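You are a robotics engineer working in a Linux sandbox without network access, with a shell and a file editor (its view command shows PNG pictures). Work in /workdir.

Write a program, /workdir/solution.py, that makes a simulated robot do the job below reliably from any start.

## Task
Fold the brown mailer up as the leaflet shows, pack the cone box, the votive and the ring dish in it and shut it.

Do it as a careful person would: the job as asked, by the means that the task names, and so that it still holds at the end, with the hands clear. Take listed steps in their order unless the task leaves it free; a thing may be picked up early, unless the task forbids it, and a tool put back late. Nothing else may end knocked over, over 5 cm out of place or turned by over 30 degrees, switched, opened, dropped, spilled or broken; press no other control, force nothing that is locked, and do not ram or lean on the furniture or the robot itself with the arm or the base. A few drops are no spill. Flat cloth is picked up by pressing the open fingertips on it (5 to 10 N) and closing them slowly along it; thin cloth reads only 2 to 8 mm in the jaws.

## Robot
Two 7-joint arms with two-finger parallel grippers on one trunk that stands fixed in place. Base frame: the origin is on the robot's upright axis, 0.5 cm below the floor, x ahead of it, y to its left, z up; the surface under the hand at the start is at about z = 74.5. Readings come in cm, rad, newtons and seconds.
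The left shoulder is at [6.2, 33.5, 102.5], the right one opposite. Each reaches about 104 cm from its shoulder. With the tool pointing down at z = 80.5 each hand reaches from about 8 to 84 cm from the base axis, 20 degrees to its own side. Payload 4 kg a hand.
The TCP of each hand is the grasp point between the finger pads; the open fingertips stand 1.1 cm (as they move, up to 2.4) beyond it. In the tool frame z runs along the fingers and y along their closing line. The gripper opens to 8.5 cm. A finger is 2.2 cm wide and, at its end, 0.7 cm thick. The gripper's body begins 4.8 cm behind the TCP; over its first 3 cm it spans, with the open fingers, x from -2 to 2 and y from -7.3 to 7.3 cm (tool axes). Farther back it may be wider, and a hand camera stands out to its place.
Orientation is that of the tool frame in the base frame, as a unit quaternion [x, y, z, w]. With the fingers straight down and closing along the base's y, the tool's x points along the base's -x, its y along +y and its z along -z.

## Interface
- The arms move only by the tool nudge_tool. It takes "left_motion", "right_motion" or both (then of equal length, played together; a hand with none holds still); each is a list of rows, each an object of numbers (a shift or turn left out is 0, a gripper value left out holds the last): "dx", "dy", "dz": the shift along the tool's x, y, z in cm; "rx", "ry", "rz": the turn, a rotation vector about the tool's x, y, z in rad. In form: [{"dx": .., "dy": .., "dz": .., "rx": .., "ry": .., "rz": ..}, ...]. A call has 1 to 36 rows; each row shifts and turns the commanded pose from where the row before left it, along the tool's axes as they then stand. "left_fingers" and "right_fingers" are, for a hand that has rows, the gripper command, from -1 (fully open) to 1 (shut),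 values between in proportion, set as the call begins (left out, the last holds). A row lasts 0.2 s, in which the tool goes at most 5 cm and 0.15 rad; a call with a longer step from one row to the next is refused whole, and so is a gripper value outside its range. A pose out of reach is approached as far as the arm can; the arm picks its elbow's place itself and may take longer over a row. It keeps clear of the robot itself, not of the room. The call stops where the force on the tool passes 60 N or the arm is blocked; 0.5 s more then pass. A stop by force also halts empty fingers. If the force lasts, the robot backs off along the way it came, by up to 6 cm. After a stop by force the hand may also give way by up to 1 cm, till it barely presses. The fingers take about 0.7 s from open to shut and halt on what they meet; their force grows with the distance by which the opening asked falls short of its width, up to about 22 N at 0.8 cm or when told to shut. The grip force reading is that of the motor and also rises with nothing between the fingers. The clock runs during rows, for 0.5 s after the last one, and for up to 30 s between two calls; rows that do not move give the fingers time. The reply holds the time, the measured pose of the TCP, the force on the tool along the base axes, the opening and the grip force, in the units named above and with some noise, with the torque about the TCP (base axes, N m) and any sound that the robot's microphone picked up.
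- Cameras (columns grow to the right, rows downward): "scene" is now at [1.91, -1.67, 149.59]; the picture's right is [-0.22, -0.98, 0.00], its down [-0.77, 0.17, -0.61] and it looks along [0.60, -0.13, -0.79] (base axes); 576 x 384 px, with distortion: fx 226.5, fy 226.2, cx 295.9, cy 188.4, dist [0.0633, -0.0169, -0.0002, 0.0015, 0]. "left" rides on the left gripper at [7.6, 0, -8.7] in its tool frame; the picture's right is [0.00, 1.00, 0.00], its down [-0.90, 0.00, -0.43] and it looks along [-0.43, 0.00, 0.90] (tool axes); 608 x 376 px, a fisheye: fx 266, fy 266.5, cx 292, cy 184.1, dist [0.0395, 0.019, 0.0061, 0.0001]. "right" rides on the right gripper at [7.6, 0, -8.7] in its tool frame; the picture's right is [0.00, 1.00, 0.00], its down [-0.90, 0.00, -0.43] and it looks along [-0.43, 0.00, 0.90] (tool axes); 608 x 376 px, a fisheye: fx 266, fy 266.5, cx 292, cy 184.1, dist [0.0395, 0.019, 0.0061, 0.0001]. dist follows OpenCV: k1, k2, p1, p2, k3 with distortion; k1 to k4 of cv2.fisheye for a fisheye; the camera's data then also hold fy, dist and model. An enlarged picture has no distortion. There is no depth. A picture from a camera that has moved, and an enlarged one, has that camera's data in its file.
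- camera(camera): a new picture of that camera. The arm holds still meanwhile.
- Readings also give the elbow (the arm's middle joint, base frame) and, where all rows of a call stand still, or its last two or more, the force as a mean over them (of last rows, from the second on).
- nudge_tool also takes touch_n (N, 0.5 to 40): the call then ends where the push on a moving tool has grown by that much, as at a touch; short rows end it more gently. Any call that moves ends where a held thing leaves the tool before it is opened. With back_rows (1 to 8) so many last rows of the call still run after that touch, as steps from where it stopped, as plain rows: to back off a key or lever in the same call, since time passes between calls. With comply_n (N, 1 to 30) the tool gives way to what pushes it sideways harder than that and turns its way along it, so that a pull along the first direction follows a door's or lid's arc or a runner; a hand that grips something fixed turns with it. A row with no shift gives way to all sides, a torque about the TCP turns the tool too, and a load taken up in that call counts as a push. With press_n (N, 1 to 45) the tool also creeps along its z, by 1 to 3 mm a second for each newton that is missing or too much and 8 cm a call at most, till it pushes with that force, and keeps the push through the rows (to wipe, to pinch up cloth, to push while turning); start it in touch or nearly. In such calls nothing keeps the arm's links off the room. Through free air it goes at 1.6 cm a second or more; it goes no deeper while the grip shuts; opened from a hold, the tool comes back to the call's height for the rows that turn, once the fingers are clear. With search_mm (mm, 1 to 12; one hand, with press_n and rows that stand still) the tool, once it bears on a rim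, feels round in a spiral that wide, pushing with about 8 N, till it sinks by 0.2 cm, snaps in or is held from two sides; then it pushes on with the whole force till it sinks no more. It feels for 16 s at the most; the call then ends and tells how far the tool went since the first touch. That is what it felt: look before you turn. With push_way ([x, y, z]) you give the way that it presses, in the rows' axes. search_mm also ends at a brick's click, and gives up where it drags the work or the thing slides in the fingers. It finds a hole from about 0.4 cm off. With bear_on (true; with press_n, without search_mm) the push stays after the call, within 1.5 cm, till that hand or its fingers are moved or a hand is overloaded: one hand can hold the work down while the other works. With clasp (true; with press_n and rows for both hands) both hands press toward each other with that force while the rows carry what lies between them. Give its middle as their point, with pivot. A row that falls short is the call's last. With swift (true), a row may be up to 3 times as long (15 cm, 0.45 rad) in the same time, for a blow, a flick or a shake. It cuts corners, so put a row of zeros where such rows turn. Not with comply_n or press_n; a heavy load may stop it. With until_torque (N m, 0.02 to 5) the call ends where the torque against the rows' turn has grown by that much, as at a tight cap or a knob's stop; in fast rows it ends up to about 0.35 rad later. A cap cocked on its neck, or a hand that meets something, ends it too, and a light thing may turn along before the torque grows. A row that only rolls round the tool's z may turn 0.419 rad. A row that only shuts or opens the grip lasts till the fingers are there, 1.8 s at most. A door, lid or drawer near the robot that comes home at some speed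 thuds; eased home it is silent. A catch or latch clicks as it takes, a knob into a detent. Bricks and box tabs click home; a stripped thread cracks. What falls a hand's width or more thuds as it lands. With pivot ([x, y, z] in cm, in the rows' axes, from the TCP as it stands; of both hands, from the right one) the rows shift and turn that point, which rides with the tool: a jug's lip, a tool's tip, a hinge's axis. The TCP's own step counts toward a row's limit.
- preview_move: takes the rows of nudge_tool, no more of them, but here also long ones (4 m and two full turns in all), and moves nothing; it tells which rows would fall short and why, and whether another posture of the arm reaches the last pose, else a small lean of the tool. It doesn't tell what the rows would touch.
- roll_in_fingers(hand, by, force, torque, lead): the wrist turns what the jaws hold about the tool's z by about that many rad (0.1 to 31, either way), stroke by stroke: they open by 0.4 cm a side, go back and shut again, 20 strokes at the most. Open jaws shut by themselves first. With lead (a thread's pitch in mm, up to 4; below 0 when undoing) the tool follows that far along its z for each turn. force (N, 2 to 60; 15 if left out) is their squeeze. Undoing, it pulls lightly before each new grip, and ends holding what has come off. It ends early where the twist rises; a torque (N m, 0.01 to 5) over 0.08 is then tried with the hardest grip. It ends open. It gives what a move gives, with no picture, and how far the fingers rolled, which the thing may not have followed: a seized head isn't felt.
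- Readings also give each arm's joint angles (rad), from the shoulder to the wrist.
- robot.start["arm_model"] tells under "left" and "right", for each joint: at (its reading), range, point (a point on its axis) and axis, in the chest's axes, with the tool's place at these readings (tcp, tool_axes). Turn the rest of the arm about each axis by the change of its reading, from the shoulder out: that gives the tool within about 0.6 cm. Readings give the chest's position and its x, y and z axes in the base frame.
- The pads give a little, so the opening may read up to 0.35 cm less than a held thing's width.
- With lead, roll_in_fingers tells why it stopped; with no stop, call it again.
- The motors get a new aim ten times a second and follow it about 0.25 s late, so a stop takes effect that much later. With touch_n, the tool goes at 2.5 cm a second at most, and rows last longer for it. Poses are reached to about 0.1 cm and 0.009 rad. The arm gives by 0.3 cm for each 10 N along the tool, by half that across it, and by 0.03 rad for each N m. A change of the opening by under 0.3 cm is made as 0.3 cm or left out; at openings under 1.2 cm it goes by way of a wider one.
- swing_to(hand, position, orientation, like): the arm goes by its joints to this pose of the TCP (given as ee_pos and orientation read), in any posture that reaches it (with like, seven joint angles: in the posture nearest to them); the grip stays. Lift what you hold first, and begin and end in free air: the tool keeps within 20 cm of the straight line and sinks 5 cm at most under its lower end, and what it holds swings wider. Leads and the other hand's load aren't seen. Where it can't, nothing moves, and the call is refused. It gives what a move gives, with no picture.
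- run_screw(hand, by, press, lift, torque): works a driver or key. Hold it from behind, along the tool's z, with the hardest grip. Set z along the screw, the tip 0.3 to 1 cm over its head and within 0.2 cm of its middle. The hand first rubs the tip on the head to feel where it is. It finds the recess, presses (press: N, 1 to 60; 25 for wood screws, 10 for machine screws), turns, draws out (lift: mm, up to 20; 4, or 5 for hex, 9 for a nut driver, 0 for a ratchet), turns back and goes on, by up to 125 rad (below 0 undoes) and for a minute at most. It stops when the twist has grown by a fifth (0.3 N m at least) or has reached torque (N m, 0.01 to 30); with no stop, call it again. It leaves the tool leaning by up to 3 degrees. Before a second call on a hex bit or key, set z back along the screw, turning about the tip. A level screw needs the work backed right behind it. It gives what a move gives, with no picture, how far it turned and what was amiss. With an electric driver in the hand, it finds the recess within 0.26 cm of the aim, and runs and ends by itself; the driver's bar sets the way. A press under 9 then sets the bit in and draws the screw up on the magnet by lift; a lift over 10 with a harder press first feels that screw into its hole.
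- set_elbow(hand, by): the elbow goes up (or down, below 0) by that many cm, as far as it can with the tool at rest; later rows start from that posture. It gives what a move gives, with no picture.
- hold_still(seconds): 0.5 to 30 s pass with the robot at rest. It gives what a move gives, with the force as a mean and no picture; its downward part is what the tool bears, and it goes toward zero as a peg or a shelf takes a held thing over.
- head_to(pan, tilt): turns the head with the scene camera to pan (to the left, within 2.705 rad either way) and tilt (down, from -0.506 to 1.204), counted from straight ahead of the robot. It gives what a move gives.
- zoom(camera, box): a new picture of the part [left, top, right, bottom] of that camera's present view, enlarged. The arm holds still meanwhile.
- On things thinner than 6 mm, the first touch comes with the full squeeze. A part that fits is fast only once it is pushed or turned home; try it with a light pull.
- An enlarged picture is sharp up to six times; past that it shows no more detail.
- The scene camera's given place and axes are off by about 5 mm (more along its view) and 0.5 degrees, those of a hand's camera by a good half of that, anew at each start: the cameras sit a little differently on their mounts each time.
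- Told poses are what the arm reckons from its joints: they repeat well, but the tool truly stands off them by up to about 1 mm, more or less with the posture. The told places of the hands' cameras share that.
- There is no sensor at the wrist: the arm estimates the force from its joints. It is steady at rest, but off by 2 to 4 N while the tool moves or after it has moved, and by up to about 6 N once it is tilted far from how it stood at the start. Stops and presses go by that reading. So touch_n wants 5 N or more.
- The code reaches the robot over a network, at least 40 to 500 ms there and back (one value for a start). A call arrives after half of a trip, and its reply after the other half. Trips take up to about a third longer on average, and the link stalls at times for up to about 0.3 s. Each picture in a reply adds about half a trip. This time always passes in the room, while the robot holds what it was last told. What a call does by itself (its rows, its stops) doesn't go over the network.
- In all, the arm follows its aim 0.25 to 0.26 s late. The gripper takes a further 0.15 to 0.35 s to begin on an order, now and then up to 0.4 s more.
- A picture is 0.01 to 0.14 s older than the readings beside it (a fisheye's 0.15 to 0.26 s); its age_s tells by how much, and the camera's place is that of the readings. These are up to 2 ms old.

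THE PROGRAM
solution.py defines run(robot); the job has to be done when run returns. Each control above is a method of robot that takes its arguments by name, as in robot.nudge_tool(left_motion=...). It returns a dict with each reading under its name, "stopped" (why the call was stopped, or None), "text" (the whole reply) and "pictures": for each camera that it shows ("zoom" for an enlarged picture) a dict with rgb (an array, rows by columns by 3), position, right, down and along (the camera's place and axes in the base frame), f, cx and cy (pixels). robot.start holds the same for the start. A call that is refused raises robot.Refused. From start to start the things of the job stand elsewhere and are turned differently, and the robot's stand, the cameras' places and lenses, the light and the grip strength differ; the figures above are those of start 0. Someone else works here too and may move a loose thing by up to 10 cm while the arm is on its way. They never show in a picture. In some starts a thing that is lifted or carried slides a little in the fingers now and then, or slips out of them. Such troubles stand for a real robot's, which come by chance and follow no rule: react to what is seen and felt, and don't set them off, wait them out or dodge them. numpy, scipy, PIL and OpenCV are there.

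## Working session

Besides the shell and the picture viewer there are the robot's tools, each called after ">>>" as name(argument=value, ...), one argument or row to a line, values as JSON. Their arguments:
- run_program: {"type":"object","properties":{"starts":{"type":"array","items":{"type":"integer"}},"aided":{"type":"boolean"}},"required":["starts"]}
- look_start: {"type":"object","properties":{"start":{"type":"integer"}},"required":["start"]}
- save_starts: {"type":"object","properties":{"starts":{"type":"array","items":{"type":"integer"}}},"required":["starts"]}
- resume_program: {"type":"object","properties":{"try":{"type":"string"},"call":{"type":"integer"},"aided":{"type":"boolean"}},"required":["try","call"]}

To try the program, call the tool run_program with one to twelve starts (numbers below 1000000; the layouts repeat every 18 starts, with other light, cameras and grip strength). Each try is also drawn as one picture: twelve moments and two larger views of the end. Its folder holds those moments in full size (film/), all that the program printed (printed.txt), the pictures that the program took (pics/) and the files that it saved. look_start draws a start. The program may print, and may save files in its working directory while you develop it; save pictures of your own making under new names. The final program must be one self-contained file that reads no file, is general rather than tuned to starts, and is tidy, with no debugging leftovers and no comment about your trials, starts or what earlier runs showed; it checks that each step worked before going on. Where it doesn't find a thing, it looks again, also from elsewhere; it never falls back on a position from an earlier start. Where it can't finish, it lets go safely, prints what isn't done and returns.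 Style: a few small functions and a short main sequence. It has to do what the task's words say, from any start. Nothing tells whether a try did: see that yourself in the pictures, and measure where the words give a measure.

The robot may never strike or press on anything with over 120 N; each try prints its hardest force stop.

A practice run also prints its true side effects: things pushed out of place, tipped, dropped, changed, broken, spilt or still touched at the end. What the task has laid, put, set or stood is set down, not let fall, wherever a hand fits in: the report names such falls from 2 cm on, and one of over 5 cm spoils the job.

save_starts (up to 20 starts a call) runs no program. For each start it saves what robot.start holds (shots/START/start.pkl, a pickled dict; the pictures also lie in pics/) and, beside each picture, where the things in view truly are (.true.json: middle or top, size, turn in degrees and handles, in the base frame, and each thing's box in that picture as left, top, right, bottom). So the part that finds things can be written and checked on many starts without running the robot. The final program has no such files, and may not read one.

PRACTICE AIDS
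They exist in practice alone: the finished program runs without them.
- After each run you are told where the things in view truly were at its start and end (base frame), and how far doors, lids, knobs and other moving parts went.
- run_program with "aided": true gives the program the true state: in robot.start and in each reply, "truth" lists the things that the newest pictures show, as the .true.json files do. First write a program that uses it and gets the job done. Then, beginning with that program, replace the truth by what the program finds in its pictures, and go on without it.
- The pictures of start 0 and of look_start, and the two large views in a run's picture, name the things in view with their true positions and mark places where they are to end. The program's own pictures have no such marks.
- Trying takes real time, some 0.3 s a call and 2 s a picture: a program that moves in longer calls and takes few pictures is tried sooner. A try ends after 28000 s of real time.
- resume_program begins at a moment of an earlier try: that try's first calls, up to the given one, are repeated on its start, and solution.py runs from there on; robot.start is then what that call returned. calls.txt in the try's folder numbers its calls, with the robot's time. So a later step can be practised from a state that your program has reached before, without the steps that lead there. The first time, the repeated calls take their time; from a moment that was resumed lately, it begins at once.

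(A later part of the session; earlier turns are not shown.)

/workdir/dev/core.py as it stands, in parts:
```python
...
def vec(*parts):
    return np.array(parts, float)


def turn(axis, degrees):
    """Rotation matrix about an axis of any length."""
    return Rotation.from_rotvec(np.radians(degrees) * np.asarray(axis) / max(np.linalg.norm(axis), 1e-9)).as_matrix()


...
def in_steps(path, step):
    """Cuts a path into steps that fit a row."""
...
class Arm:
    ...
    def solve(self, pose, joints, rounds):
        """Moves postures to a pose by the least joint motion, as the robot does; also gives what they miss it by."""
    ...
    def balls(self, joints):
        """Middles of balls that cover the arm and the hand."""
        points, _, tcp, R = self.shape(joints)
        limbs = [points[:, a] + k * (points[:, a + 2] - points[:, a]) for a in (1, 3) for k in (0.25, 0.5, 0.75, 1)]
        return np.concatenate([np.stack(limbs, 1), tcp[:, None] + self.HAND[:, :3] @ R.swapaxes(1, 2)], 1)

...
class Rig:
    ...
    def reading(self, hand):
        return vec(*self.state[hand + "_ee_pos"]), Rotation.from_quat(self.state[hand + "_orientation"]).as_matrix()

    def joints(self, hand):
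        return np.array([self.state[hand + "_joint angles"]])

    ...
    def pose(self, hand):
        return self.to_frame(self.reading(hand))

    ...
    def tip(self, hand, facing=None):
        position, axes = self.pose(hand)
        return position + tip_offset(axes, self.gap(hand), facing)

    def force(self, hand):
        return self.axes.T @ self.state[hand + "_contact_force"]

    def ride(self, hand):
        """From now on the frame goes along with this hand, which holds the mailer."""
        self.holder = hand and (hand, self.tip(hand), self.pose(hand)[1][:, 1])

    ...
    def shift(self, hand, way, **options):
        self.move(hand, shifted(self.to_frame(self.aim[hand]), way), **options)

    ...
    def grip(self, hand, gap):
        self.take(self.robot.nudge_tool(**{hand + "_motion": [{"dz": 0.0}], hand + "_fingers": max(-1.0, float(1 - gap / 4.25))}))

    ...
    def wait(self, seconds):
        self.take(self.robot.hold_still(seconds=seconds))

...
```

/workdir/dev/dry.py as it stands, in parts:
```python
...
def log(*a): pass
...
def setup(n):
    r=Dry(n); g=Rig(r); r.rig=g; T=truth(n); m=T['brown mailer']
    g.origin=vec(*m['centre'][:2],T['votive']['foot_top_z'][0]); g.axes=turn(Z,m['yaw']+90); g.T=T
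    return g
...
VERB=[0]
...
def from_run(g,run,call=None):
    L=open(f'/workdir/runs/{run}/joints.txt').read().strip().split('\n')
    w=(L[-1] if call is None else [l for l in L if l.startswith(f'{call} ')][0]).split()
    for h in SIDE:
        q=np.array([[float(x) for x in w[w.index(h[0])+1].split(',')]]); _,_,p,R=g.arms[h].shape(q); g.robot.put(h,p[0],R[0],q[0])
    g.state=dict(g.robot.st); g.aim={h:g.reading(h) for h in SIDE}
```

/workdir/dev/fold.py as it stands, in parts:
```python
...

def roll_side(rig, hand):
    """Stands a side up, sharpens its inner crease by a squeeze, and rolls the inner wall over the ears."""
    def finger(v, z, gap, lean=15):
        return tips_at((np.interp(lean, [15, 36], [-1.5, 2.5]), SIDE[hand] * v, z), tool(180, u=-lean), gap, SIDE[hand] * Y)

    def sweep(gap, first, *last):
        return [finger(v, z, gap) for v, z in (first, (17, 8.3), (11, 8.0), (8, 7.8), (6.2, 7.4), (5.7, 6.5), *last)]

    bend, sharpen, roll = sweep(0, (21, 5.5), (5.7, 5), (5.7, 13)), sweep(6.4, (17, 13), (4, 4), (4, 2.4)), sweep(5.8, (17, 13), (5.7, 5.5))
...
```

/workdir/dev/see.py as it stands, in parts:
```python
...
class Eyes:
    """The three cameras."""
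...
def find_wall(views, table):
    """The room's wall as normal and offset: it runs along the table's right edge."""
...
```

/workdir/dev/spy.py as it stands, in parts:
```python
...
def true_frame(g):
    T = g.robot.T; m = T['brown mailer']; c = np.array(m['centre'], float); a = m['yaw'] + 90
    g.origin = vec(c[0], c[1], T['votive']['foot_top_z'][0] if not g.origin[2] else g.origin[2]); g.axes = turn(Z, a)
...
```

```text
truly, parts that move: brown mailer right inner wall turns from 90 (shut) to 0 (open) degrees: 0 at the start, 0 to 120.9 on the way, 95.8 at the end; brown mailer right front ear turns from 90 (shut) to 0 (open) degrees: -0 at the start, -3.9 to 145.2 on the way, 89.5 at the end; brown mailer right wall top turns from 90 (shut) to 0 (open) degrees: 0 at the start, 0 to 89.9 on the way, 83.5 at the end; brown mailer right outer wall turns from 90 (shut) to 0 (open) degrees: 0 at the start, 0 to 90.4 on the way, 89.6 at the end; brown mailer left inner wall turns from 90 (shut) to 0 (open) degrees: 0 at the start, 0 to 123 on the way, 97.5 at the end; brown mailer left wall top turns from 90 (shut) to 0 (open) degrees: 0 at the start, 0 to 83.2 on the way, 81.8 at the end; brown mailer left back ear turns from 90 (shut) to 0 (open) degrees: 0 at the start, 0 to 157.1 on the way, 89.5 at the end; brown mailer left outer wall turns from 90 (shut) to 0 (open) degrees: 0 at the start, 0 to 90.5 on the way, 89.6 at the end
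The mailer is folded, packed and shut.

start 44: the program ran to its end; ended at 601 s after 246 calls; force stops 1, the hardest at 60 N; side effects: none; picture: runs/083_start44/film.png
truly, at the start (base frame, cm): brown mailer middle [33.3, -9.2, 73.2], turned -106.0 degrees; cone box middle [54.7, -34.8, 74.1], turned -14.0 degrees; brown mailer inside top [33.7, -9.3, 73.4], turned -106.0 degrees; votive middle [56.6, 5.5, 74.2], turned -136.0 degrees; ring dish middle [45.1, -40.0, 74.0], turned -51.0 degrees; brown mailer left outer wall middle [36.9, 3.0, 73.2], turned to 0.0 degrees (shut 90.0, open 0.0); brown mailer left wall top middle [37.8, 6.2, 73.2], turned to 0.0 degrees (shut 90.0, open 0.0); brown mailer left inner wall middle [38.8, 9.4, 73.2], turned to 0.0 degrees (shut 90.0, open 0.0); brown mailer left back ear middle [45.4, -0.3, 73.2], turned to 0.0 degrees (shut 90.0, open 0.0); brown mailer left front ear middle [28.0, 4.9, 73.2], turned to -0.0 degrees (shut 90.0, open 0.0); drain pin middle [38.7, 21.3, 75.9], turned -90.0 degrees; drain pin middle [33.9, 21.3, 75.9], turned -90.0 degrees; drain pin middle [43.5, 21.3, 75.9], turned -90.0 degrees; brown mailer right inner wall middle [27.8, -27.7, 73.2], turned to 0.0 degrees (shut 90.0, open 0.0); brown mailer back wall middle [42.1, -11.8, 73.2], turned to -0.0 degrees (shut 90.0, open 0.0); brown mailer right back ear middle [38.6, -23.2, 73.2], turned to 0.0 degrees (shut 90.0, open 0.0)
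truly, at the end (base frame, cm): brown mailer middle [49.7, -17.3, 73.2], turned -91.0 degrees; cone box middle [64.2, -33.5, 74.1], turned 8.0 degrees; brown mailer inside top [50.1, -17.4, 73.4], turned -91.0 degrees; votive middle [56.6, 5.5, 74.2], turned -136.0 degrees; ring dish middle [44.7, -42.7, 74.0], turned -54.0 degrees; brown mailer left inner wall middle [49.9, -1.5, 80.5], turned to 22.1 degrees (shut 90.0, open 0.0); brown mailer left lid wing middle [65.1, -6.8, 81.4], turned to 0.0 degrees (shut 90.0, open 0.0); brown mailer right front ear middle [42.8, -29.3, 76.1], turned to -1.4 degrees (shut 90.0, open 0.0); brown mailer left back ear middle [56.2, -8.3, 77.2], turned to 91.9 degrees (shut 90.0, open 0.0); brown mailer left wall top middle [49.9, -3.0, 77.6], turned to 0.9 degrees (shut 90.0, open 0.0); brown mailer tuck flap middle [71.4, -17.6, 87.0], turned to 0.1 degrees (shut 90.0, open 0.0); brown mailer lid middle [64.9, -17.5, 81.3], turned to -3.0 degrees (shut 90.0, open 0.0); brown mailer left front ear middle [45.8, -7.8, 76.6], turned to 85.6 degrees (shut 90.0, open 0.0); brown mailer front wall middle [43.0, -17.3, 76.2], turned to 78.2 degrees (shut 90.0, open 0.0); brown mailer right back ear middle [56.0, -26.6, 77.2], turned to 91.4 degrees (shut 90.0, open 0.0); brown mailer left outer wall middle [49.9, -5.5, 75.3], turned to 42.5 degrees (shut 90.0, open 0.0)
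truly, parts that move: brown mailer left outer wall turns from 90 (shut) to 0 (open) degrees: 0 at the start, 0 to 87.9 on the way, 42.5 at the end; brown mailer left wall top turns from 90 (shut) to 0 (open) degrees: 0 at the start, 0 to 13.8 on the way, 0.9 at the end; brown mailer left inner wall turns from 90 (shut) to 0 (open) degrees: 0 at the start, 0 to 47.5 on the way, 22.1 at the end; brown mailer left back ear turns from 90 (shut) to 0 (open) degrees: 0 at the start, 0 to 156.5 on the way, 91.9 at the end; brown mailer left front ear turns from 90 (shut) to 0 (open) degrees: -0 at the start, -5.3 to 147.6 on the way, 85.6 at the end; brown mailer right inner wall turns from 90 (shut) to 0 (open) degrees: 0 at the start, 0 to 0 on the way, 0 at the end; brown mailer back wall turns from 90 (shut) to 0 (open) degrees: -0 at the start, -0.1 to 90.3 on the way, 43.7 at the end; brown mailer right back ear turns from 90 (shut) to 0 (open) degrees: 0 at the start, 0 to 156.4 on the way, 91.4 at the end
Not done: folding the mailer, packing the goods, shutting the lid (the right hand was stopped: stopped in row 1 (right hand): the force on the tool passed its limit at 60 N (the readings are from after the stop); the commanded pose is now the measured one).

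start 47: the program ran to its end; ended at 1367 s after 545 calls; force stops 0; side effects: none; picture: runs/083_start47/film.png
truly, at the start (base frame, cm): brown mailer middle [43.4, -7.4, 73.8], turned -67.0 degrees; cone box middle [65.3, -31.1, 74.6], turned -107.0 degrees; brown mailer inside top [43.8, -7.2, 73.9], turned -67.0 degrees; votive middle [56.4, 24.3, 74.7], turned 99.0 degrees; ring dish middle [76.2, -14.6, 74.5], turned 99.0 degrees; brown mailer left lid wing middle [56.2, 9.6, 73.8], turned to 0.0 degrees (shut 90.0, open 0.0); brown mailer left back ear middle [47.1, 7.2, 73.8], turned to 0.0 degrees (shut 90.0, open 0.0); brown mailer lid middle [60.2, -0.3, 73.8], turned to -0.0 degrees (shut 90.0, open 0.0); brown mailer back wall middle [51.9, -3.8, 73.8], turned to -0.0 degrees (shut 90.0, open 0.0); brown mailer left outer wall middle [38.5, 4.3, 73.8], turned to 0.0 degrees (shut 90.0, open 0.0); brown mailer tuck flap middle [68.2, 3.0, 73.8], turned to -0.0 degrees (shut 90.0, open 0.0); brown mailer left wall top middle [37.2, 7.4, 73.8], turned to 0.0 degrees (shut 90.0, open 0.0); brown mailer left inner wall middle [35.9, 10.5, 73.8], turned to 0.0 degrees (shut 90.0, open 0.0); drain pin middle [49.9, 31.4, 76.4], turned -77.0 degrees; drain pin middle [45.2, 30.4, 76.4], turned -77.0 degrees; brown mailer right inner wall middle [50.9, -25.2, 73.8], turned to 0.0 degrees (shut 90.0, open 0.0)
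truly, at the end (base frame, cm): brown mailer inside top [53.5, -3.9, 73.9], turned -83.0 degrees; brown mailer left wall top middle [52.0, 5.2, 79.9], turned to 93.5 degrees (shut 90.0, open 0.0); brown mailer left lid wing middle [52.1, 4.4, 77.4], turned to 89.9 degrees (shut 90.0, open 0.0); brown mailer left outer wall middle [52.0, 5.6, 76.8], turned to 89.6 degrees (shut 90.0, open 0.0); brown mailer left inner wall middle [52.1, 4.9, 76.8], turned to 85.8 degrees (shut 90.0, open 0.0); brown mailer lid middle [53.1, -4.0, 79.6], turned to 91.0 degrees (shut 90.0, open 0.0); brown mailer tuck flap middle [47.3, -4.7, 76.7], turned to 88.6 degrees (shut 90.0, open 0.0); brown mailer front wall middle [47.0, -4.7, 76.8], turned to 89.1 degrees (shut 90.0, open 0.0); brown mailer back wall middle [59.2, -3.2, 76.8], turned to 91.3 degrees (shut 90.0, open 0.0); brown mailer right wall top middle [54.2, -13.2, 79.9], turned to 87.5 degrees (shut 90.0, open 0.0); brown mailer right lid wing middle [54.1, -12.3, 77.4], turned to 90.6 degrees (shut 90.0, open 0.0); brown mailer right outer wall middle [54.2, -13.5, 76.8], turned to 89.6 degrees (shut 90.0, open 0.0); brown mailer right inner wall middle [54.2, -12.8, 76.9], turned to 91.8 degrees (shut 90.0, open 0.0); drain pin middle [45.2, 30.4, 76.4], turned -77.0 degrees; drain pin middle [40.5, 29.3, 76.4], turned -77.0 degrees; drain pin middle [49.9, 31.4, 76.4], turned -77.0 degrees
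truly, parts that move: brown mailer left lid wing turns from 90 (shut) to 0 (open) degrees: 0 at the start, 0 to 152.5 on the way, 89.9 at the end; brown mailer left back ear turns from 90 (shut) to 0 (open) degrees: 0 at the start, 0 to 155.6 on the way, 89.5 at the end; brown mailer lid turns from 90 (shut) to 0 (open) degrees: -0 at the start, -2.8 to 91 on the way, 91 at the end; brown mailer back wall turns from 90 (shut) to 0 (open) degrees: -0 at the start, -0 to 91.3 on the way, 91.3 at the end; brown mailer left outer wall turns from 90 (shut) to 0 (open) degrees: 0 at the start, 0 to 90.4 on the way, 89.6 at the end; brown mailer tuck flap turns from 90 (shut) to 0 (open) degrees: -0 at the start, -0 to 143.6 on the way, 88.6 at the end; brown mailer left wall top turns from 90 (shut) to 0 (open) degrees: 0 at the start, 0 to 98 on the way, 93.5 at the end; brown mailer left inner wall turns from 90 (shut) to 0 (open) degrees: 0 at the start, 0 to 101.9 on the way, 85.8 at the end
The mailer is folded, packed and shut.

start 52: the program ran to its end; ended at 1435 s after 566 calls; force stops 0; side effects: none; picture: runs/083_start52/film.png
truly, at the start (base frame, cm): brown mailer middle [38.3, -24.8, 73.9], turned -62.0 degrees; cone box middle [35.9, -49.8, 74.8], turned 48.0 degrees; brown mailer inside top [38.7, -24.6, 74.1], turned -62.0 degrees; votive middle [50.6, 2.6, 74.9], turned 135.0 degrees; ring dish middle [62.2, -43.0, 74.7], turned 171.0 degrees; brown mailer right front ear middle [35.9, -39.6, 73.9], turned to -0.0 degrees (shut 90.0, open 0.0); brown mailer right inner wall middle [47.4, -41.9, 73.9], turned to 0.0 degrees (shut 90.0, open 0.0); brown mailer right wall top middle [45.8, -38.9, 73.9], turned to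 0.0 degrees (shut 90.0, open 0.0); brown mailer right outer wall middle [44.2, -35.9, 73.9], turned to 0.0 degrees (shut 90.0, open 0.0); brown mailer right back ear middle [51.9, -31.1, 73.9], turned to 0.0 degrees (shut 90.0, open 0.0); brown mailer front wall middle [30.2, -29.0, 73.9], turned to 0.0 degrees (shut 90.0, open 0.0); brown mailer left lid wing middle [49.5, -6.7, 73.9], turned to 0.0 degrees (shut 90.0, open 0.0); brown mailer left back ear middle [40.7, -9.9, 73.9], turned to 0.0 degrees (shut 90.0, open 0.0); brown mailer lid middle [54.4, -16.2, 73.9], turned to -0.0 degrees (shut 90.0, open 0.0); brown mailer back wall middle [46.5, -20.4, 73.9], turned to -0.0 degrees (shut 90.0, open 0.0); brown mailer left outer wall middle [32.4, -13.6, 73.9], turned to 0.0 degrees (shut 90.0, open 0.0)
truly, at the end (base frame, cm): brown mailer left wall top middle [53.6, -3.9, 80.0], turned to 93.4 degrees (shut 90.0, open 0.0); brown mailer left lid wing middle [53.7, -4.7, 77.5], turned to 90.0 degrees (shut 90.0, open 0.0); brown mailer left outer wall middle [53.6, -3.6, 77.0], turned to 89.6 degrees (shut 90.0, open 0.0); brown mailer left inner wall middle [53.7, -4.3, 77.0], turned to 85.9 degrees (shut 90.0, open 0.0); brown mailer lid middle [54.6, -13.1, 79.8], turned to 91.0 degrees (shut 90.0, open 0.0); drain pin middle [49.8, 11.7, 76.6], turned -93.0 degrees; drain pin middle [45.0, 11.9, 76.6], turned -93.0 degrees; brown mailer front wall middle [48.4, -13.8, 76.9], turned to 89.1 degrees (shut 90.0, open 0.0); brown mailer tuck flap middle [48.7, -13.7, 76.8], turned to 88.6 degrees (shut 90.0, open 0.0); pin block middle [45.0, 11.9, 74.9], turned -93.0 degrees; drain pin middle [40.2, 12.2, 76.6], turned -93.0 degrees; brown mailer back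 wall middle [60.6, -12.6, 77.0], turned to 91.3 degrees (shut 90.0, open 0.0); thumb nut middle [59.5, 11.7, 74.7], turned 87.0 degrees; planter core middle [51.4, 19.1, 76.0], turned 87.0 degrees; brown mailer right wall top middle [55.4, -22.4, 80.0], turned to 90.1 degrees (shut 90.0, open 0.0); planter core middle [43.4, 19.5, 76.0], turned 87.0 degrees
truly, parts that move: brown mailer right front ear turns from 90 (shut) to 0 (open) degrees: -0 at the start, -4.3 to 168.7 on the way, 89.5 at the end; brown mailer right inner wall turns from 90 (shut) to 0 (open) degrees: 0 at the start, 0 to 122.9 on the way, 89.3 at the end; brown mailer right wall top turns from 90 (shut) to 0 (open) degrees: 0 at the start, 0 to 94.3 on the way, 90.1 at the end; brown mailer right outer wall turns from 90 (shut) to 0 (open) degrees: 0 at the start, -0.2 to 90.6 on the way, 89.5 at the end; brown mailer right back ear turns from 90 (shut) to 0 (open) degrees: 0 at the start, 0 to 157.2 on the way, 89.5 at the end; brown mailer front wall turns from 90 (shut) to 0 (open) degrees: 0 at the start, 0 to 136.7 on the way, 89.1 at the end; brown mailer left lid wing turns from 90 (shut) to 0 (open) degrees: 0 at the start, 0 to 152.7 on the way, 90 at the end; brown mailer left back ear turns from 90 (shut) to 0 (open) degrees: 0 at the start, 0 to 154.6 on the way, 89.5 at the end
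The mailer is folded, packed and shut.
```

```bash
cd /workdir
for n in 38 46 42 44; do echo == $n; dev/l 83 $n | grep -E "slide" | cut -c1-140; done; dev/l 83 44 | grep -B3 -m1 "passed its" | cut -c1-140;  dev/l 83 50 | grep -B7 -m1 "leant" | cut -c1-140; c=$(grep -B1 "leant" runs/083_start50/log.txt | head -1 | cut -d' ' -f1); grep -E "^($((c-3))|$((c-2))|$((c-1))|$c) " runs/083_start50/joints.txt | sed 's/ l .* r / r /'
```

```text
== 38
  slide by [10.1  18.62  0.  ] 13.66388603749851
187 slide  l[10.5,27.6,0.7]w0.27/36 F[-1,-3,6] bw=91 lbe=91 low=32 M=11.8,18.2,0.2y21t1
188 slide P l[2.5,8.6,0.6]w0.27/36 F[-10,4,29] bw=92 M=1.5,-0.8,0.2y7t0
  slide by [-1.22  1.22  0.  ] -7.569183903540672
194 slide  l[2.5,10.3,0.7]w0.31/36 F[-1,-3,7] bw=91 lbe=90 low=26 M=-1.0,1.2,0.5y-7t1
195 slide P l[2.5,9.4,0.6]w0.27/37 F[-8,4,30] bw=92 M=0.5,0.0,0.2y1t1
  slide by [-0.04  0.16  0.  ] -1.6576778550486957
200 slide  l[2.5,8.8,0.7]w0.27/36 F[1,2,5] lbe=99 low=36 M=0.0,0.2,0.2y-2t0
201 slide P l[2.5,8.8,0.6]w0.31/37 F[-7,9,30] lbe=100 M=0.0,0.2,0.2y-1t0
== 46
  slide by [-4.25 -7.37  0.  ] -0.9571579070464552
213 slide  l[-2.0,1.3,0.7]w0.33/36 F[-0,1,1] bw=91 lbe=109 M=-5.8,-6.0,0.2y-12t0
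214 slide P l[2.1,8.8,0.6]w0.26/36 F[-9,6,30] bw=92 M=-1.5,1.2,0.2y-10t0
  slide by [ 1.76 -0.82  0.  ] 9.455041912684939
220 slide  l[2.8,7.6,0.6]w0.26/36 F[-0,1,2] lbe=116 l=-1 M=0.5,0.0,0.2y1t0
221 slide P l[2.4,8.0,0.6]w0.33/36 F[-7,4,30] lfe=88 M=-1.0,1.0,0.2y-8t0
  slide by [ 0.93 -0.72  0.  ] 8.450100967188558
226 slide  l[1.9,7.1,0.6]w0.26/35 F[-0,1,2] lbe=121 lfe=87 l=-2 M=-0.2,0.0,0.2y2t0
227 slide P l[2.2,7.6,0.6]w0.33/36 F[-8,6,30] lbe=122 M=-1.0,0.8,0.2y-6t0
232 slide  l[2.1,8.7,0.7]w0.26/36 F[-1,1,1] bw=91 lbe=99 l=-1 M=-0.2,0.2,0.2y-1t0
233 slide P l[2.1,8.6,0.6]w0.26/35 F[-9,5,29] bw=92 lbe=100
== 42
  slide by [7.68 8.13 0.  ] -1.2702243323788793
184 slide  l[10.1,16.7,0.6]w0.28/21 F[-2,-0,7] bw=90 lbe=93 low=41 M=8.8,7.5,0.2y4t1 cone=13.0,-20.7,1.1t0
185 slide P l[2.2,8.7,0.5]w0.32/21 F[-10,6,30] bw=91 M=1.2,-0.5,0.2y5t0
  slide by [-1.01  0.91  0.  ] -5.923523892576517
190 slide  l[2.3,8.8,0.6]w0.28/21 F[-3,1,6] lbe=99 M=0.2,0.2,0.2y-1t0
191 slide P l[2.3,8.8,0.5]w0.32/20 F[-9,8,29]
== 44
  slide by [19.81 -2.56  0.  ] 32.61985809339094
213 slide  l[17.1,6.1,0.7]w0.29/34 F[1,0,-0] bw=89 fw=79 lbe=127 l=-2 row=0 M=14.5,-1.0,0.2y4t0 ring=20.2,-26.0,1.0t0
214 slide P l[2.3,8.5,0.5]w0.29/34 F[-5,10,28] bw=90 M=-3.5,4.0,0.2y-29t0
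  slide by [ 4.93 -1.89  0.  ] 28.351903945884303
220 slide  l[4.3,5.7,0.6]w0.29/34 F[-4,3,7] lbe=130 l=-6 M=4.2,-1.8,0.2y24t0 ring=4.4,-27.0,1.0t0 cone=20.2,-14.2,1.1t0
221 slide P l[3.0,6.7,0.6]w0.29/34 F[-8,13,30] l=-7 M=-0.5,0.2,0.2y-3t0
  slide by [ 0.61 -0.31  0.  ] 2.7257015740519854
226 slide  l[2.4,8.5,0.6]w0.29/34 F[1,-3,6] bw=89 lbe=112 l=-1 M=-1.8,1.5,0.2y-14t0 ring=-11.8,-22.9,1.0t0
227 slide P l[2.4,8.4,0.5]w0.29/34 F[-5,5,29] bw=90
238 fold_front_ear S r[-10.6,-6.0,27.0]w0.00/31 F[-0,-2,-0] rbe=91
239 fold_front_ear  r[-10.5,-6.0,6.2]w0.00/29 F[-5,-2,30] M=-1.8,1.5,0.2y-12t0
240 fold_front_ear  r[-9.0,-6.2,6.2]w0.00/32 F[0,-0,0] fw=80 rfe=-1 M=-1.5,1.2,0.2y-12t0
   ! stopped in row 1 (right hand): the force on the tool passed its limit at 60 N (the readings are from after the stop); the commanded pos
379 pick G r[-0.8,-22.2,29.1]w2.20/0 F[1,-1,-1] M=0.0,0.0,0.2y-1t0
   room 3.8 1 [ 0.22  0.27  0.09  1.6  -0.02  1.05 -0.03]
380 pick S r[-2.5,-22.0,27.0]w2.20/0 F[1,0,-2]
381 pick  r[-2.5,-22.0,9.7]w2.20/0 F[-2,-1,-1]
382 pick  r[0.8,-40.9,9.7]w2.20/0 F[-0,1,0]
  close look [  0.15 -43.88   0.  ] 6.431380152593193 25 planned [  0.23 -43.17   0.  ] -14.691902064868346
384 pick  r[0.3,-41.2,5.7]w2.20/0 F[1,1,-1]
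   ! the right upper arm leant on something, up to 43 N | stopped in row 3 (right hand): the arm was blocked (upper arm on something outside
381 pick  r 0.22,0.49,0.09,1.91,-0.07,0.52,0.01 e 25,-29,140
382 pick  r -0.25,0.51,-0.01,2.13,0.31,-0.12,-0.24 e 26,-39,139
384 pick  r -0.53,0.64,-0.22,2.13,0.65,-0.21,-0.19 e 27,-46,136
```

```bash
cd /workdir; for n in 38 46; do echo == $n; dev/l 83 $n | awk '/roll_side/{f=1} f{print} /let_go/{if(f)exit}' | grep -v " S " | sed 's/roll_side //' | cut -c1-130; done
```

```text
== 38
240  r[-1.4,-21.0,5.5]w0.00/34 F[-1,-1,1]
241  r[-1.4,-5.7,9.0]w0.00/33 F[-1,-0,1] rfe=91 riw=98 rlw=-4 row=90 rwt=20
242  r[-1.5,-5.6,13.0]w0.00/33 F[-2,-1,1] l=-3 riw=96 rwt=19
243 G r[-1.7,-5.6,13.6]w6.36/0 F[0,0,0] riw=95 rwt=18
244  r[-1.5,-14.7,8.1]w6.36/0 F[-1,0,-0] rfe=90 riw=88 rwt=16
245  r[-1.5,-7.0,2.4]w6.40/1 F[-1,-1,1] rbe=92 riw=108 rwt=17
246 G r[-1.5,-6.9,2.4]w6.12/1 F[-1,2,1]
247 G r[-1.5,-7.0,2.6]w7.06/0 F[-1,0,0] riw=104 rwt=16
248  r[-1.6,-7.0,12.9]w6.98/0 F[-1,0,1] low=37 l=-1 riw=60 rlw=-1 rwt=7
249 G r[-1.5,-7.0,12.7]w5.81/0 F[-2,0,1]
250  r[-1.6,-13.1,7.8]w5.85/0 F[-0,-1,2] rfe=86 riw=77 row=68 rwt=10
251  r[-1.5,-8.3,5.4]w5.85/1 F[-1,1,3] rfe=88 riw=105 row=84 rwt=15
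252  r[-1.6,-7.6,5.3]w5.85/0 F[-0,-1,1] riw=104
253 G r[-1.6,-7.5,5.2]w4.88/2 F[-1,1,2] riw=109 rwt=11
254  r[-1.5,-7.5,4.9]w4.84/0 F[-1,0,4] row=85 rwt=14
   ! stopped in row 3 (right hand): the held thing left the tool; the commanded pose is now the measured one
255  r[-1.5,-7.3,4.5]w5.15/9 F[-5,1,21] riw=114 rwt=11
256 G r[-1.5,-7.5,4.4]w4.52/16 F[-6,-2,20] rfe=89 riw=120 row=86 rwt=7
257 let_go  r[-1.5,-7.5,4.4]w4.45/12 F[-2,-1,6] riw=119 rwt=9
== 46
279  r[-1.5,-20.9,5.4]w0.00/32 F[0,2,1]
280  r[-1.6,-5.6,9.1]w0.00/33 F[-0,1,0] rfe=91 riw=94 rlw=-4 row=90 rwt=16 M=0.0,0.2,0.2y-2t0
281  r[-1.6,-5.6,13.1]w0.00/33 F[-1,1,0] l=-3 riw=93 rwt=15
282 G r[-1.8,-5.6,13.7]w6.44/0 F[1,0,1] riw=90 rwt=14 M=-0.2,0.2,0.2y-2t0
283  r[-1.6,-14.7,8.0]w6.40/0 F[0,1,0] lfe=87 rfe=90 riw=74 rwt=11
284  r[-1.6,-6.9,2.7]w6.67/1 F[0,2,4] rbe=93 rfe=91 riw=116 rwt=16
285 G r[-1.6,-6.9,2.5]w6.34/2 F[0,1,4] riw=120
286 G r[-1.7,-7.1,2.5]w7.00/0 F[1,1,1] fw=80 rfe=90 riw=112 rwt=13
287  r[-1.7,-7.1,13.2]w7.00/0 F[1,1,1] l=-2 riw=110
288 G r[-1.6,-7.1,12.8]w5.81/0 F[1,2,2] riw=109
289  r[-1.6,-13.1,7.9]w5.81/0 F[1,2,1] riw=102 rwt=12
290  r[-1.6,-8.4,5.6]w5.81/0 F[-0,1,2] riw=104 rlw=-3
291  r[-1.6,-7.6,5.5]w5.81/0 F[0,0,2] riw=102 rwt=11
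292 G r[-1.7,-7.6,5.2]w4.85/0 F[0,2,2] rfe=89 riw=107 row=88 rwt=12
293  r[-1.6,-7.2,3.7]w4.79/0 F[-0,2,3] riw=118 row=89
294 G r[-1.6,-7.6,3.7]w3.99/3 F[-1,-2,4] rfe=90 riw=124 row=90
295  r[-0.7,-7.8,2.8]w4.22/1 F[-1,3,2] riw=130 rwt=14
   ! stopped in row 2 (right hand): the held thing left the tool; the commanded pose is now the measured one
296  r[-0.6,-7.9,2.7]w4.22/2 F[-1,3,1]
297 G r[-0.6,-7.9,2.7]w3.33/5 F[0,4,2] rwt=19
298  r[1.3,-8.0,2.5]w3.20/2 F[-1,3,1] riw=128 rwt=24 M=0.0,0.0,0.2y-1t0
   ! stopped in row 3 (right hand): the held thing left the tool; the commanded pose is now the measured one
299  r[2.2,-8.2,2.4]w3.17/2 F[-2,5,4] riw=129 rwt=25 M=-0.2,0.2,0.2y-2t0
300 G r[2.3,-8.4,2.4]w2.41/7 F[-3,3,4] riw=126 rwt=35
301  r[2.5,-8.6,2.2]w2.28/2 F[-0,3,1] rbe=92 riw=124 rwt=40 M=0.0,0.0,0.2y-2t0
   ! stopped in row 1 (right hand): the held thing left the tool; the commanded pose is now the measured one
302  r[2.6,-8.7,2.0]w2.21/2 F[-0,4,4] riw=125 rwt=41 M=0.0,0.0,0.2y-1t0
303 G r[2.6,-9.2,1.8]w1.06/19 F[1,-1,4] lbe=99 rbe=90 riw=124 rwt=54 M=0.0,0.2,0.2y-1t0
304  r[2.6,-9.0,1.7]w1.35/2 F[1,3,4] riw=122 rwt=53 M=0.0,0.0,0.2y-1t0
305 press_tabs G r[2.6,-9.2,1.6]w0.96/22 F[1,2,5] rwt=57
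306 press_tabs  r[2.5,-9.2,1.6]w0.96/22 F[-1,1,9] riw=121 rwt=58
307 press_tabs  r[2.5,-9.2,1.6]w0.96/22 F[-1,0,14] bw=91 rwt=59
308 press_tabs  r[2.5,-9.2,1.6]w0.96/21 F[-3,-1,19] riw=120
309 press_tabs  r[2.5,-9.2,1.6]w0.92/22 F[-5,-2,24] rwt=60
310 press_tabs  r[2.5,-9.2,1.6]w0.92/22 F[-7,-3,28]
311 press_tabs  r[2.6,-9.2,1.6]w0.92/22 F[-9,-4,33] riw=119
312 press_tabs  r[2.6,-9.2,1.6]w0.92/22 F[-10,-4,38] rwt=61
313 press_tabs  r[2.6,-9.2,1.6]w0.92/22 F[-12,-5,41] riw=118 rwt=62
314 press_tabs  r[2.6,-9.2,1.5]w0.92/22 F[-13,-6,46] riw=116 rwt=64
315 press_tabs  r[2.6,-9.2,1.5]w0.92/22 F[-15,-7,51] riw=113 rwt=67
316 press_tabs G r[2.6,-9.2,1.5]w0.92/22 F[-12,-6,49] riw=110 rwt=70
317 press_tabs W l[2.1,8.6,0.6]w0.33/36 F[-1,3,28] r[2.6,-9.2,1.5]w0.92/22 F[-12,-6,49]
318 let_go  r[2.6,-9.2,1.5]w0.92/22 F[1,1,4]
```

```bash
cd /workdir; cat > tmp/d9.py <<'E'
exec(open('/workdir/dev/dry.py').read())
g=setup(14); from_run(g,'083_start50',384); end=g.reading('right'); from_run(g,'083_start50',382); mid=g.reading('right'); from_run(g,'083_start50',381); q=g.joints('right'); a=g.arms['right']
for path in ([g.reading('right'),mid],[mid,end]):
    for p in in_steps(path,4.0): q,m=a.solve(p,q,2)
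    print(q,a.balls(q)[0,3])
g=setup(6); e=Eyes(g.robot); g.wall=find_wall(e.first,g.origin[2]); g.travel=27
L=[l for l in open('runs/083_start42/log.txt') if ' crease ' in l]; c=int(L[-1].split()[0])
from_run(g,'083_start42',c)
g.axes=turn(Z,8); g.origin[:2]+=(g.axes@(g.tip('left')-vec(2.3,8.8,0)))[:2]; print(g.origin,g.pose('left')[1][:,1])
VERB[0]=1
try: roll_side(g,'right')
except Trouble as t: print(t)
print(g.robot.worst,g.robot.why)
E
python3 tmp/d9.py | cut -c1-170 | tail -30; dev/l 83 42 | grep -B3 -m1 Trouble | cut -c1-150
```

```text
[[-0.33  0.52 -0.11  2.13 -0.11 -0.12  0.2 ]] [ 25.4  -40.18 139.12]
[[-0.65  0.67 -0.39  2.13  0.16 -0.17  0.33]] [ 26.22 -49.19 135.64]
[ 49.51 -12.93  74.5 ] [-0.1   0.99 -0.01]
room -20.0
 swing [-2.25 -0.71 -1.39  1.72 -0.93  1.45  1.07] {'wall': (8.5, 7.0), 'mast': (12.5, 2.0), 'bar': (14.8, 0.0), 'other': (12.2, 3.0, 4.0), 'play': 14.8}
 path [-2.25 -0.71 -1.39  1.72 -0.93  1.45  1.07] [0.] {'wall': (8.5, 7.0), 'mast': (12.5, 2.0), 'bar': (14.8, 0.0), 'other': (12.2, 3.0, 4.0), 'play': 14.8}
 path [-2.32 -0.82 -1.55  1.94 -1.11  1.25  1.24] [0.01] {'wall': (8.5, 7.0), 'mast': (14.1, 1.0), 'bar': (14.0, 0.0), 'other': (8.4, 3.0, 4.0), 'play': 14.8}
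 path [-2.42 -0.97 -1.77  2.07 -1.38  1.1   1.45] [0.01] {'wall': (8.5, 7.0), 'mast': (15.7, 1.0), 'bar': (12.8, 0.0), 'other': (3.7, 3.0, 5.0), 'play': 11.4}
 path [-2.19 -0.94 -1.69  2.07 -1.3   1.09  1.23] [0.] {'wall': (15.4, 7.0), 'mast': (11.3, 2.0), 'bar': (13.1, 0.0), 'other': (4.0, 3.0, 4.0), 'play': 11.5}
 path [-1.99 -0.98 -1.68  2.05 -1.31  1.08  1.01] [0.] {'wall': (17.7, 0.0), 'mast': (6.1, 2.0), 'bar': (12.7, 0.0), 'other': (1.2, 15.0, 11.0), 'play': 11.9}
 path [-1.97 -0.98 -1.68  2.05 -1.3   1.08  0.99] [0.01] {'wall': (17.8, 0.0), 'mast': (5.7, 2.0), 'bar': (12.7, 0.0), 'other': (0.7, 15.0, 11.0), 'play': 12.1}
 path [-2.01 -0.88 -1.59  2.   -1.16  1.14  0.99] [0.01] {'wall': (17.1, 0.0), 'mast': (7.0, 2.0), 'bar': (13.6, 0.0), 'other': (5.0, 15.0, 11.0), 'play': 13.2}
 path [-2.33 -0.84 -1.66  2.   -1.17  1.14  1.27] [0.01] {'wall': (9.3, 7.0), 'mast': (14.3, 1.0), 'bar': (13.9, 0.0), 'other': (8.1, 3.0, 4.0), 'play': 13.4}
 path [-2.3  -0.91 -1.75  2.07 -1.3   1.06  1.31] [0.] {'wall': (12.2, 7.0), 'mast': (13.6, 1.0), 'bar': (13.3, 0.0), 'other': (5.4, 3.0, 4.0), 'play': 11.6}
 path [-2.09 -0.94 -1.74  2.07 -1.31  1.02  1.11] [0.] {'wall': (17.2, 0.0), 'mast': (8.6, 2.0), 'bar': (13.0, 0.0), 'other': (4.4, 15.0, 11.0), 'play': 11.5}
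 path [-2.08 -1.04 -1.84  2.1  -1.47  0.97  1.15] [0.] {'wall': (17.7, 0.0), 'mast': (8.5, 2.0), 'bar': (12.2, 0.0), 'other': (2.4, 15.0, 15.0), 'play': 10.8}
 path [-2.22 -0.9  -1.72  2.07 -1.28  1.06  1.23] [0.01] {'wall': (14.6, 7.0), 'mast': (12.0, 2.0), 'bar': (13.4, 0.0), 'other': (5.1, 3.0, 4.0), 'play': 11.6}
 path [-2.35 -0.86 -1.71  2.03 -1.22  1.1   1.31] [0.01] {'wall': (9.6, 7.0), 'mast': (14.5, 1.0), 'bar': (13.7, 0.0), 'other': (7.4, 3.0, 4.0), 'play': 12.6}
 path [-2.2  -0.91 -1.74  2.07 -1.3   1.04  1.22] [0.] {'wall': (15.5, 7.0), 'mast': (11.6, 2.0), 'bar': (13.3, 0.0), 'other': (4.9, 3.0, 4.0), 'play': 11.4}
 path [-2.07 -0.95 -1.76  2.08 -1.33  1.01  1.1 ] [0.] {'wall': (17.3, 0.0), 'mast': (8.3, 2.0), 'bar': (13.0, 0.0), 'other': (3.8, 15.0, 11.0), 'play': 11.3}
 path [-2.08 -1.01 -1.85  2.19 -1.65  0.91  1.33] [0.04] {'wall': (17.6, 0.0), 'mast': (8.4, 2.0), 'bar': (12.5, 0.0), 'other': (3.0, 15.0, 15.0), 'play': 8.5}
 path [-2.11 -0.98 -1.89  2.28 -1.88  0.87  1.57] [0.06] {'wall': (17.4, 0.0), 'mast': (9.2, 2.0), 'bar': (12.7, 0.0), 'other': (3.5, 3.0, 4.0), 'play': 6.4}
 path [-2.06 -0.74 -1.8   2.02 -1.06  0.92  0.91] [0.02] {'wall': (16.0, 0.0), 'mast': (8.0, 3.0), 'bar': (14.7, 0.0), 'other': (4.5, 15.0, 11.0), 'play': 12.8}
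 path [-1.92 -0.61 -1.58  1.82 -0.79  1.16  0.68] [0.01] {'wall': (15.3, 0.0), 'mast': (4.6, 3.0), 'bar': (15.5, 0.0), 'other': (4.6, 15.0, 7.0), 'play': 17.9}
the right arm has no room for its next move
11.865190538939409 <module>/roll_side/reach.r ('wall', (11.9, 7.0))
223 crease  r[-1.0,-19.0,27.0]w0.00/21 F[0,1,-1] rbe=90
  check crease_side -1.00
   room -20.0 1 [-2.22 -0.71 -1.35  1.74 -0.91  1.45  1.03]
Trouble: the right arm has no room for its next move run/fold_sides/lock_side/roll_side/reach
```

```bash
cd /workdir; cat dev/t10.py | head -12; cat > dev/t12.py <<'E'

def trial(g):
    h='right'; g.wait(0.5); true_frame(g); g.origin[2]=73.95; g.travel=27; g.ride('left')
    def press(n):
        for _ in range(14):
            if g.force(h)[2] < n: g.shift(h, -0.3 * Z, step=0.2)
    g.grip(h, 1.4)
    press(40)
    for _ in range(3):
        g.grip(h, 0.65); press(45); g.wait(1)
        if g.clicks: break
        g.grip(h, 1.3); press(40); g.wait(1)
E
dev/b t12 304
```

```text
def trial(g):
    g.wait(0.5); true_frame(g); g.origin[2] = g.robot.T['brown mailer']['centre'][2] - 0.15; g.travel = 27; g.ride('right')
    log(g.origin, g.tip('right'))
    log(roll_side(g, 'left'))
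```

>>> resume_program(
  try="083_start46",
  call=304,
  aided=true,
)

```text
start 46: the program ran to its end; ended at 830 s after 19 calls; force stops 0; side effects: mailer is still touched; mailer left back ear is still touched; mailer right side is still touched; mailer right roll is still touched; mailer right inner is still touched; picture: runs/084_start46/film.png
truly, at the start (base frame, cm): brown mailer middle [55.3, 20.2, 74.1], turned -71.0 degrees; cone box middle [76.7, 5.9, 75.0], turned 61.0 degrees; brown mailer inside top [55.7, 20.3, 74.3], turned -71.0 degrees; votive middle [57.6, 50.2, 75.1], turned -74.0 degrees; ring dish middle [89.3, 14.1, 74.9], turned 92.0 degrees; brown mailer right inner wall middle [61.5, 1.8, 74.1], turned to 0.0 degrees (shut 90.0, open 0.0); brown mailer right front ear middle [50.5, 5.9, 74.1], turned to -0.0 degrees (shut 90.0, open 0.0); brown mailer right wall top middle [60.4, 5.0, 74.1], turned to 0.0 degrees (shut 90.0, open 0.0); brown mailer right outer wall middle [59.3, 8.2, 74.1], turned to 0.0 degrees (shut 90.0, open 0.0); drain pin middle [37.7, 47.4, 76.8], turned -58.0 degrees; drain pin middle [41.7, 49.9, 76.8], turned -58.0 degrees; brown mailer left inner wall middle [49.2, 38.5, 74.1], turned to 0.0 degrees (shut 90.0, open 0.0); drain pin middle [45.8, 52.5, 76.8], turned -58.0 degrees; brown mailer left wall top middle [50.2, 35.4, 74.1], turned to 0.0 degrees (shut 90.0, open 0.0); pin block middle [41.7, 49.9, 75.1], turned -58.0 degrees; brown mailer left outer wall middle [51.3, 32.2, 74.1], turned to 0.0 degrees (shut 90.0, open 0.0)
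truly, at the end (base frame, cm): brown mailer middle [54.4, 12.3, 74.1], turned -81.0 degrees; cone box middle [76.7, 5.9, 75.0], turned 61.0 degrees; brown mailer inside top [54.8, 12.4, 74.3], turned -81.0 degrees; votive middle [57.6, 50.2, 75.1], turned -74.0 degrees; ring dish middle [89.3, 14.1, 74.9], turned 92.0 degrees; brown mailer right outer wall middle [55.9, 2.9, 77.2], turned to 89.7 degrees (shut 90.0, open 0.0); brown mailer right inner wall middle [55.8, 3.5, 77.3], turned to 97.7 degrees (shut 90.0, open 0.0); brown mailer left back ear middle [56.3, 21.6, 77.0], turned to 99.2 degrees (shut 90.0, open 0.0); brown mailer right back ear middle [59.2, 3.7, 77.0], turned to 89.6 degrees (shut 90.0, open 0.0); brown mailer right wall top middle [55.9, 3.2, 80.3], turned to 82.7 degrees (shut 90.0, open 0.0); brown mailer left outer wall middle [52.4, 24.1, 76.0], turned to 38.3 degrees (shut 90.0, open 0.0); brown mailer right front ear middle [52.4, 2.6, 77.1], turned to 89.5 degrees (shut 90.0, open 0.0); brown mailer left front ear middle [49.4, 21.0, 77.1], turned to 87.4 degrees (shut 90.0, open 0.0); brown mailer left wall top middle [52.0, 26.8, 78.1], turned to 0.4 degrees (shut 90.0, open 0.0); brown mailer left inner wall middle [51.7, 28.4, 81.0], turned to 23.1 degrees (shut 90.0, open 0.0); brown mailer back wall middle [60.4, 13.3, 77.2], turned to 91.3 degrees (shut 90.0, open 0.0)
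truly, parts that move: brown mailer right inner wall turns from 90 (shut) to 0 (open) degrees: 0 at the start, 0 to 130.1 on the way, 97.7 at the end; brown mailer right front ear turns from 90 (shut) to 0 (open) degrees: -0 at the start, -7.2 to 145.8 on the way, 89.5 at the end; brown mailer right wall top turns from 90 (shut) to 0 (open) degrees: 0 at the start, 0 to 82.7 on the way, 82.7 at the end; brown mailer right outer wall turns from 90 (shut) to 0 (open) degrees: 0 at the start, 0 to 90.5 on the way, 89.7 at the end; brown mailer left inner wall turns from 90 (shut) to 0 (open) degrees: 0 at the start, 0 to 48.7 on the way, 23.1 at the end; brown mailer left wall top turns from 90 (shut) to 0 (open) degrees: 0 at the start, 0 to 13.7 on the way, 0.4 at the end; brown mailer left outer wall turns from 90 (shut) to 0 (open) degrees: 0 at the start, 0 to 85.8 on the way, 38.3 at the end; brown mailer left front ear turns from 90 (shut) to 0 (open) degrees: -0 at the start, -7.2 to 149.6 on the way, 87.4 at the end
```

```bash
cd /workdir; dev/l | cut -c1-130
```

```text
/workdir/runs/084_start46
305 trial W l[2.0,8.6,-0.1]w0.33/35 F[-3,3,30] r[2.9,-9.1,1.0]w1.35/1 F[1,3,4] bw=92 lbe=99 lfe=87 liw=23 low=38 rbe=90 rfe=90 riw
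306 trial G r[2.9,-9.1,1.6]w1.35/2 F[2,1,2] rwt=54 M=0.0,0.0,0.2y0t0
   ! stopped in row 1 (right hand): the held thing left the tool; the commanded pose is now the measured one
307 press  r[2.9,-9.1,1.6]w1.35/2 F[-0,0,6] riw=121
308 press  r[2.9,-9.1,1.5]w1.35/2 F[-2,-0,11]
309 press  r[2.9,-9.0,1.5]w1.35/2 F[-4,-1,16] riw=120 rwt=55
310 press  r[2.9,-9.0,1.5]w1.35/2 F[-5,-2,19]
311 press  r[2.9,-9.0,1.4]w1.35/3 F[-6,-3,24] bw=91 riw=116 rwt=59
312 press  r[2.9,-9.0,1.4]w1.39/3 F[-8,-3,29] riw=112 rwt=64
313 press  r[2.9,-9.0,1.3]w1.39/4 F[-9,-4,32] riw=108 rwt=67
314 press  r[2.9,-9.0,1.3]w1.39/4 F[-11,-4,37] riw=106 rwt=69
315 press  r[2.9,-9.0,1.3]w1.39/4 F[-13,-5,42] riw=105 rwt=70
316 trial G r[2.9,-9.2,1.3]w1.09/22 F[-10,-5,43] riw=109
317 press  r[2.9,-9.2,1.3]w1.06/22 F[-13,-5,47] riw=110 rwt=69
318 trial W l[2.0,8.6,0.5]w0.33/36 F[-2,3,26] r[2.9,-9.3,1.3]w0.92/18 F[-12,-5,47] rwt=70
319 trial G r[2.9,-9.1,1.2]w1.32/3 F[-11,-6,44] riw=108 rwt=71
320 trial W l[2.0,8.6,0.5]w0.33/36 F[-2,3,29] r[2.9,-9.1,1.2]w1.32/3 F[-11,-6,44] riw=107 rwt=72
321 trial G r[3.0,-9.3,1.2]w0.92/21 F[-11,-6,45] riw=103 rwt=77
322 press  r[3.0,-9.3,1.2]w0.92/21 F[-13,-8,50] riw=101 rwt=80
323 trial W l[2.0,8.6,0.5]w0.33/36 F[-0,3,29] r[3.0,-9.3,1.2]w0.96/21 F[-12,-8,49] riw=98 rwt=82
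   ! heard: click, click
```

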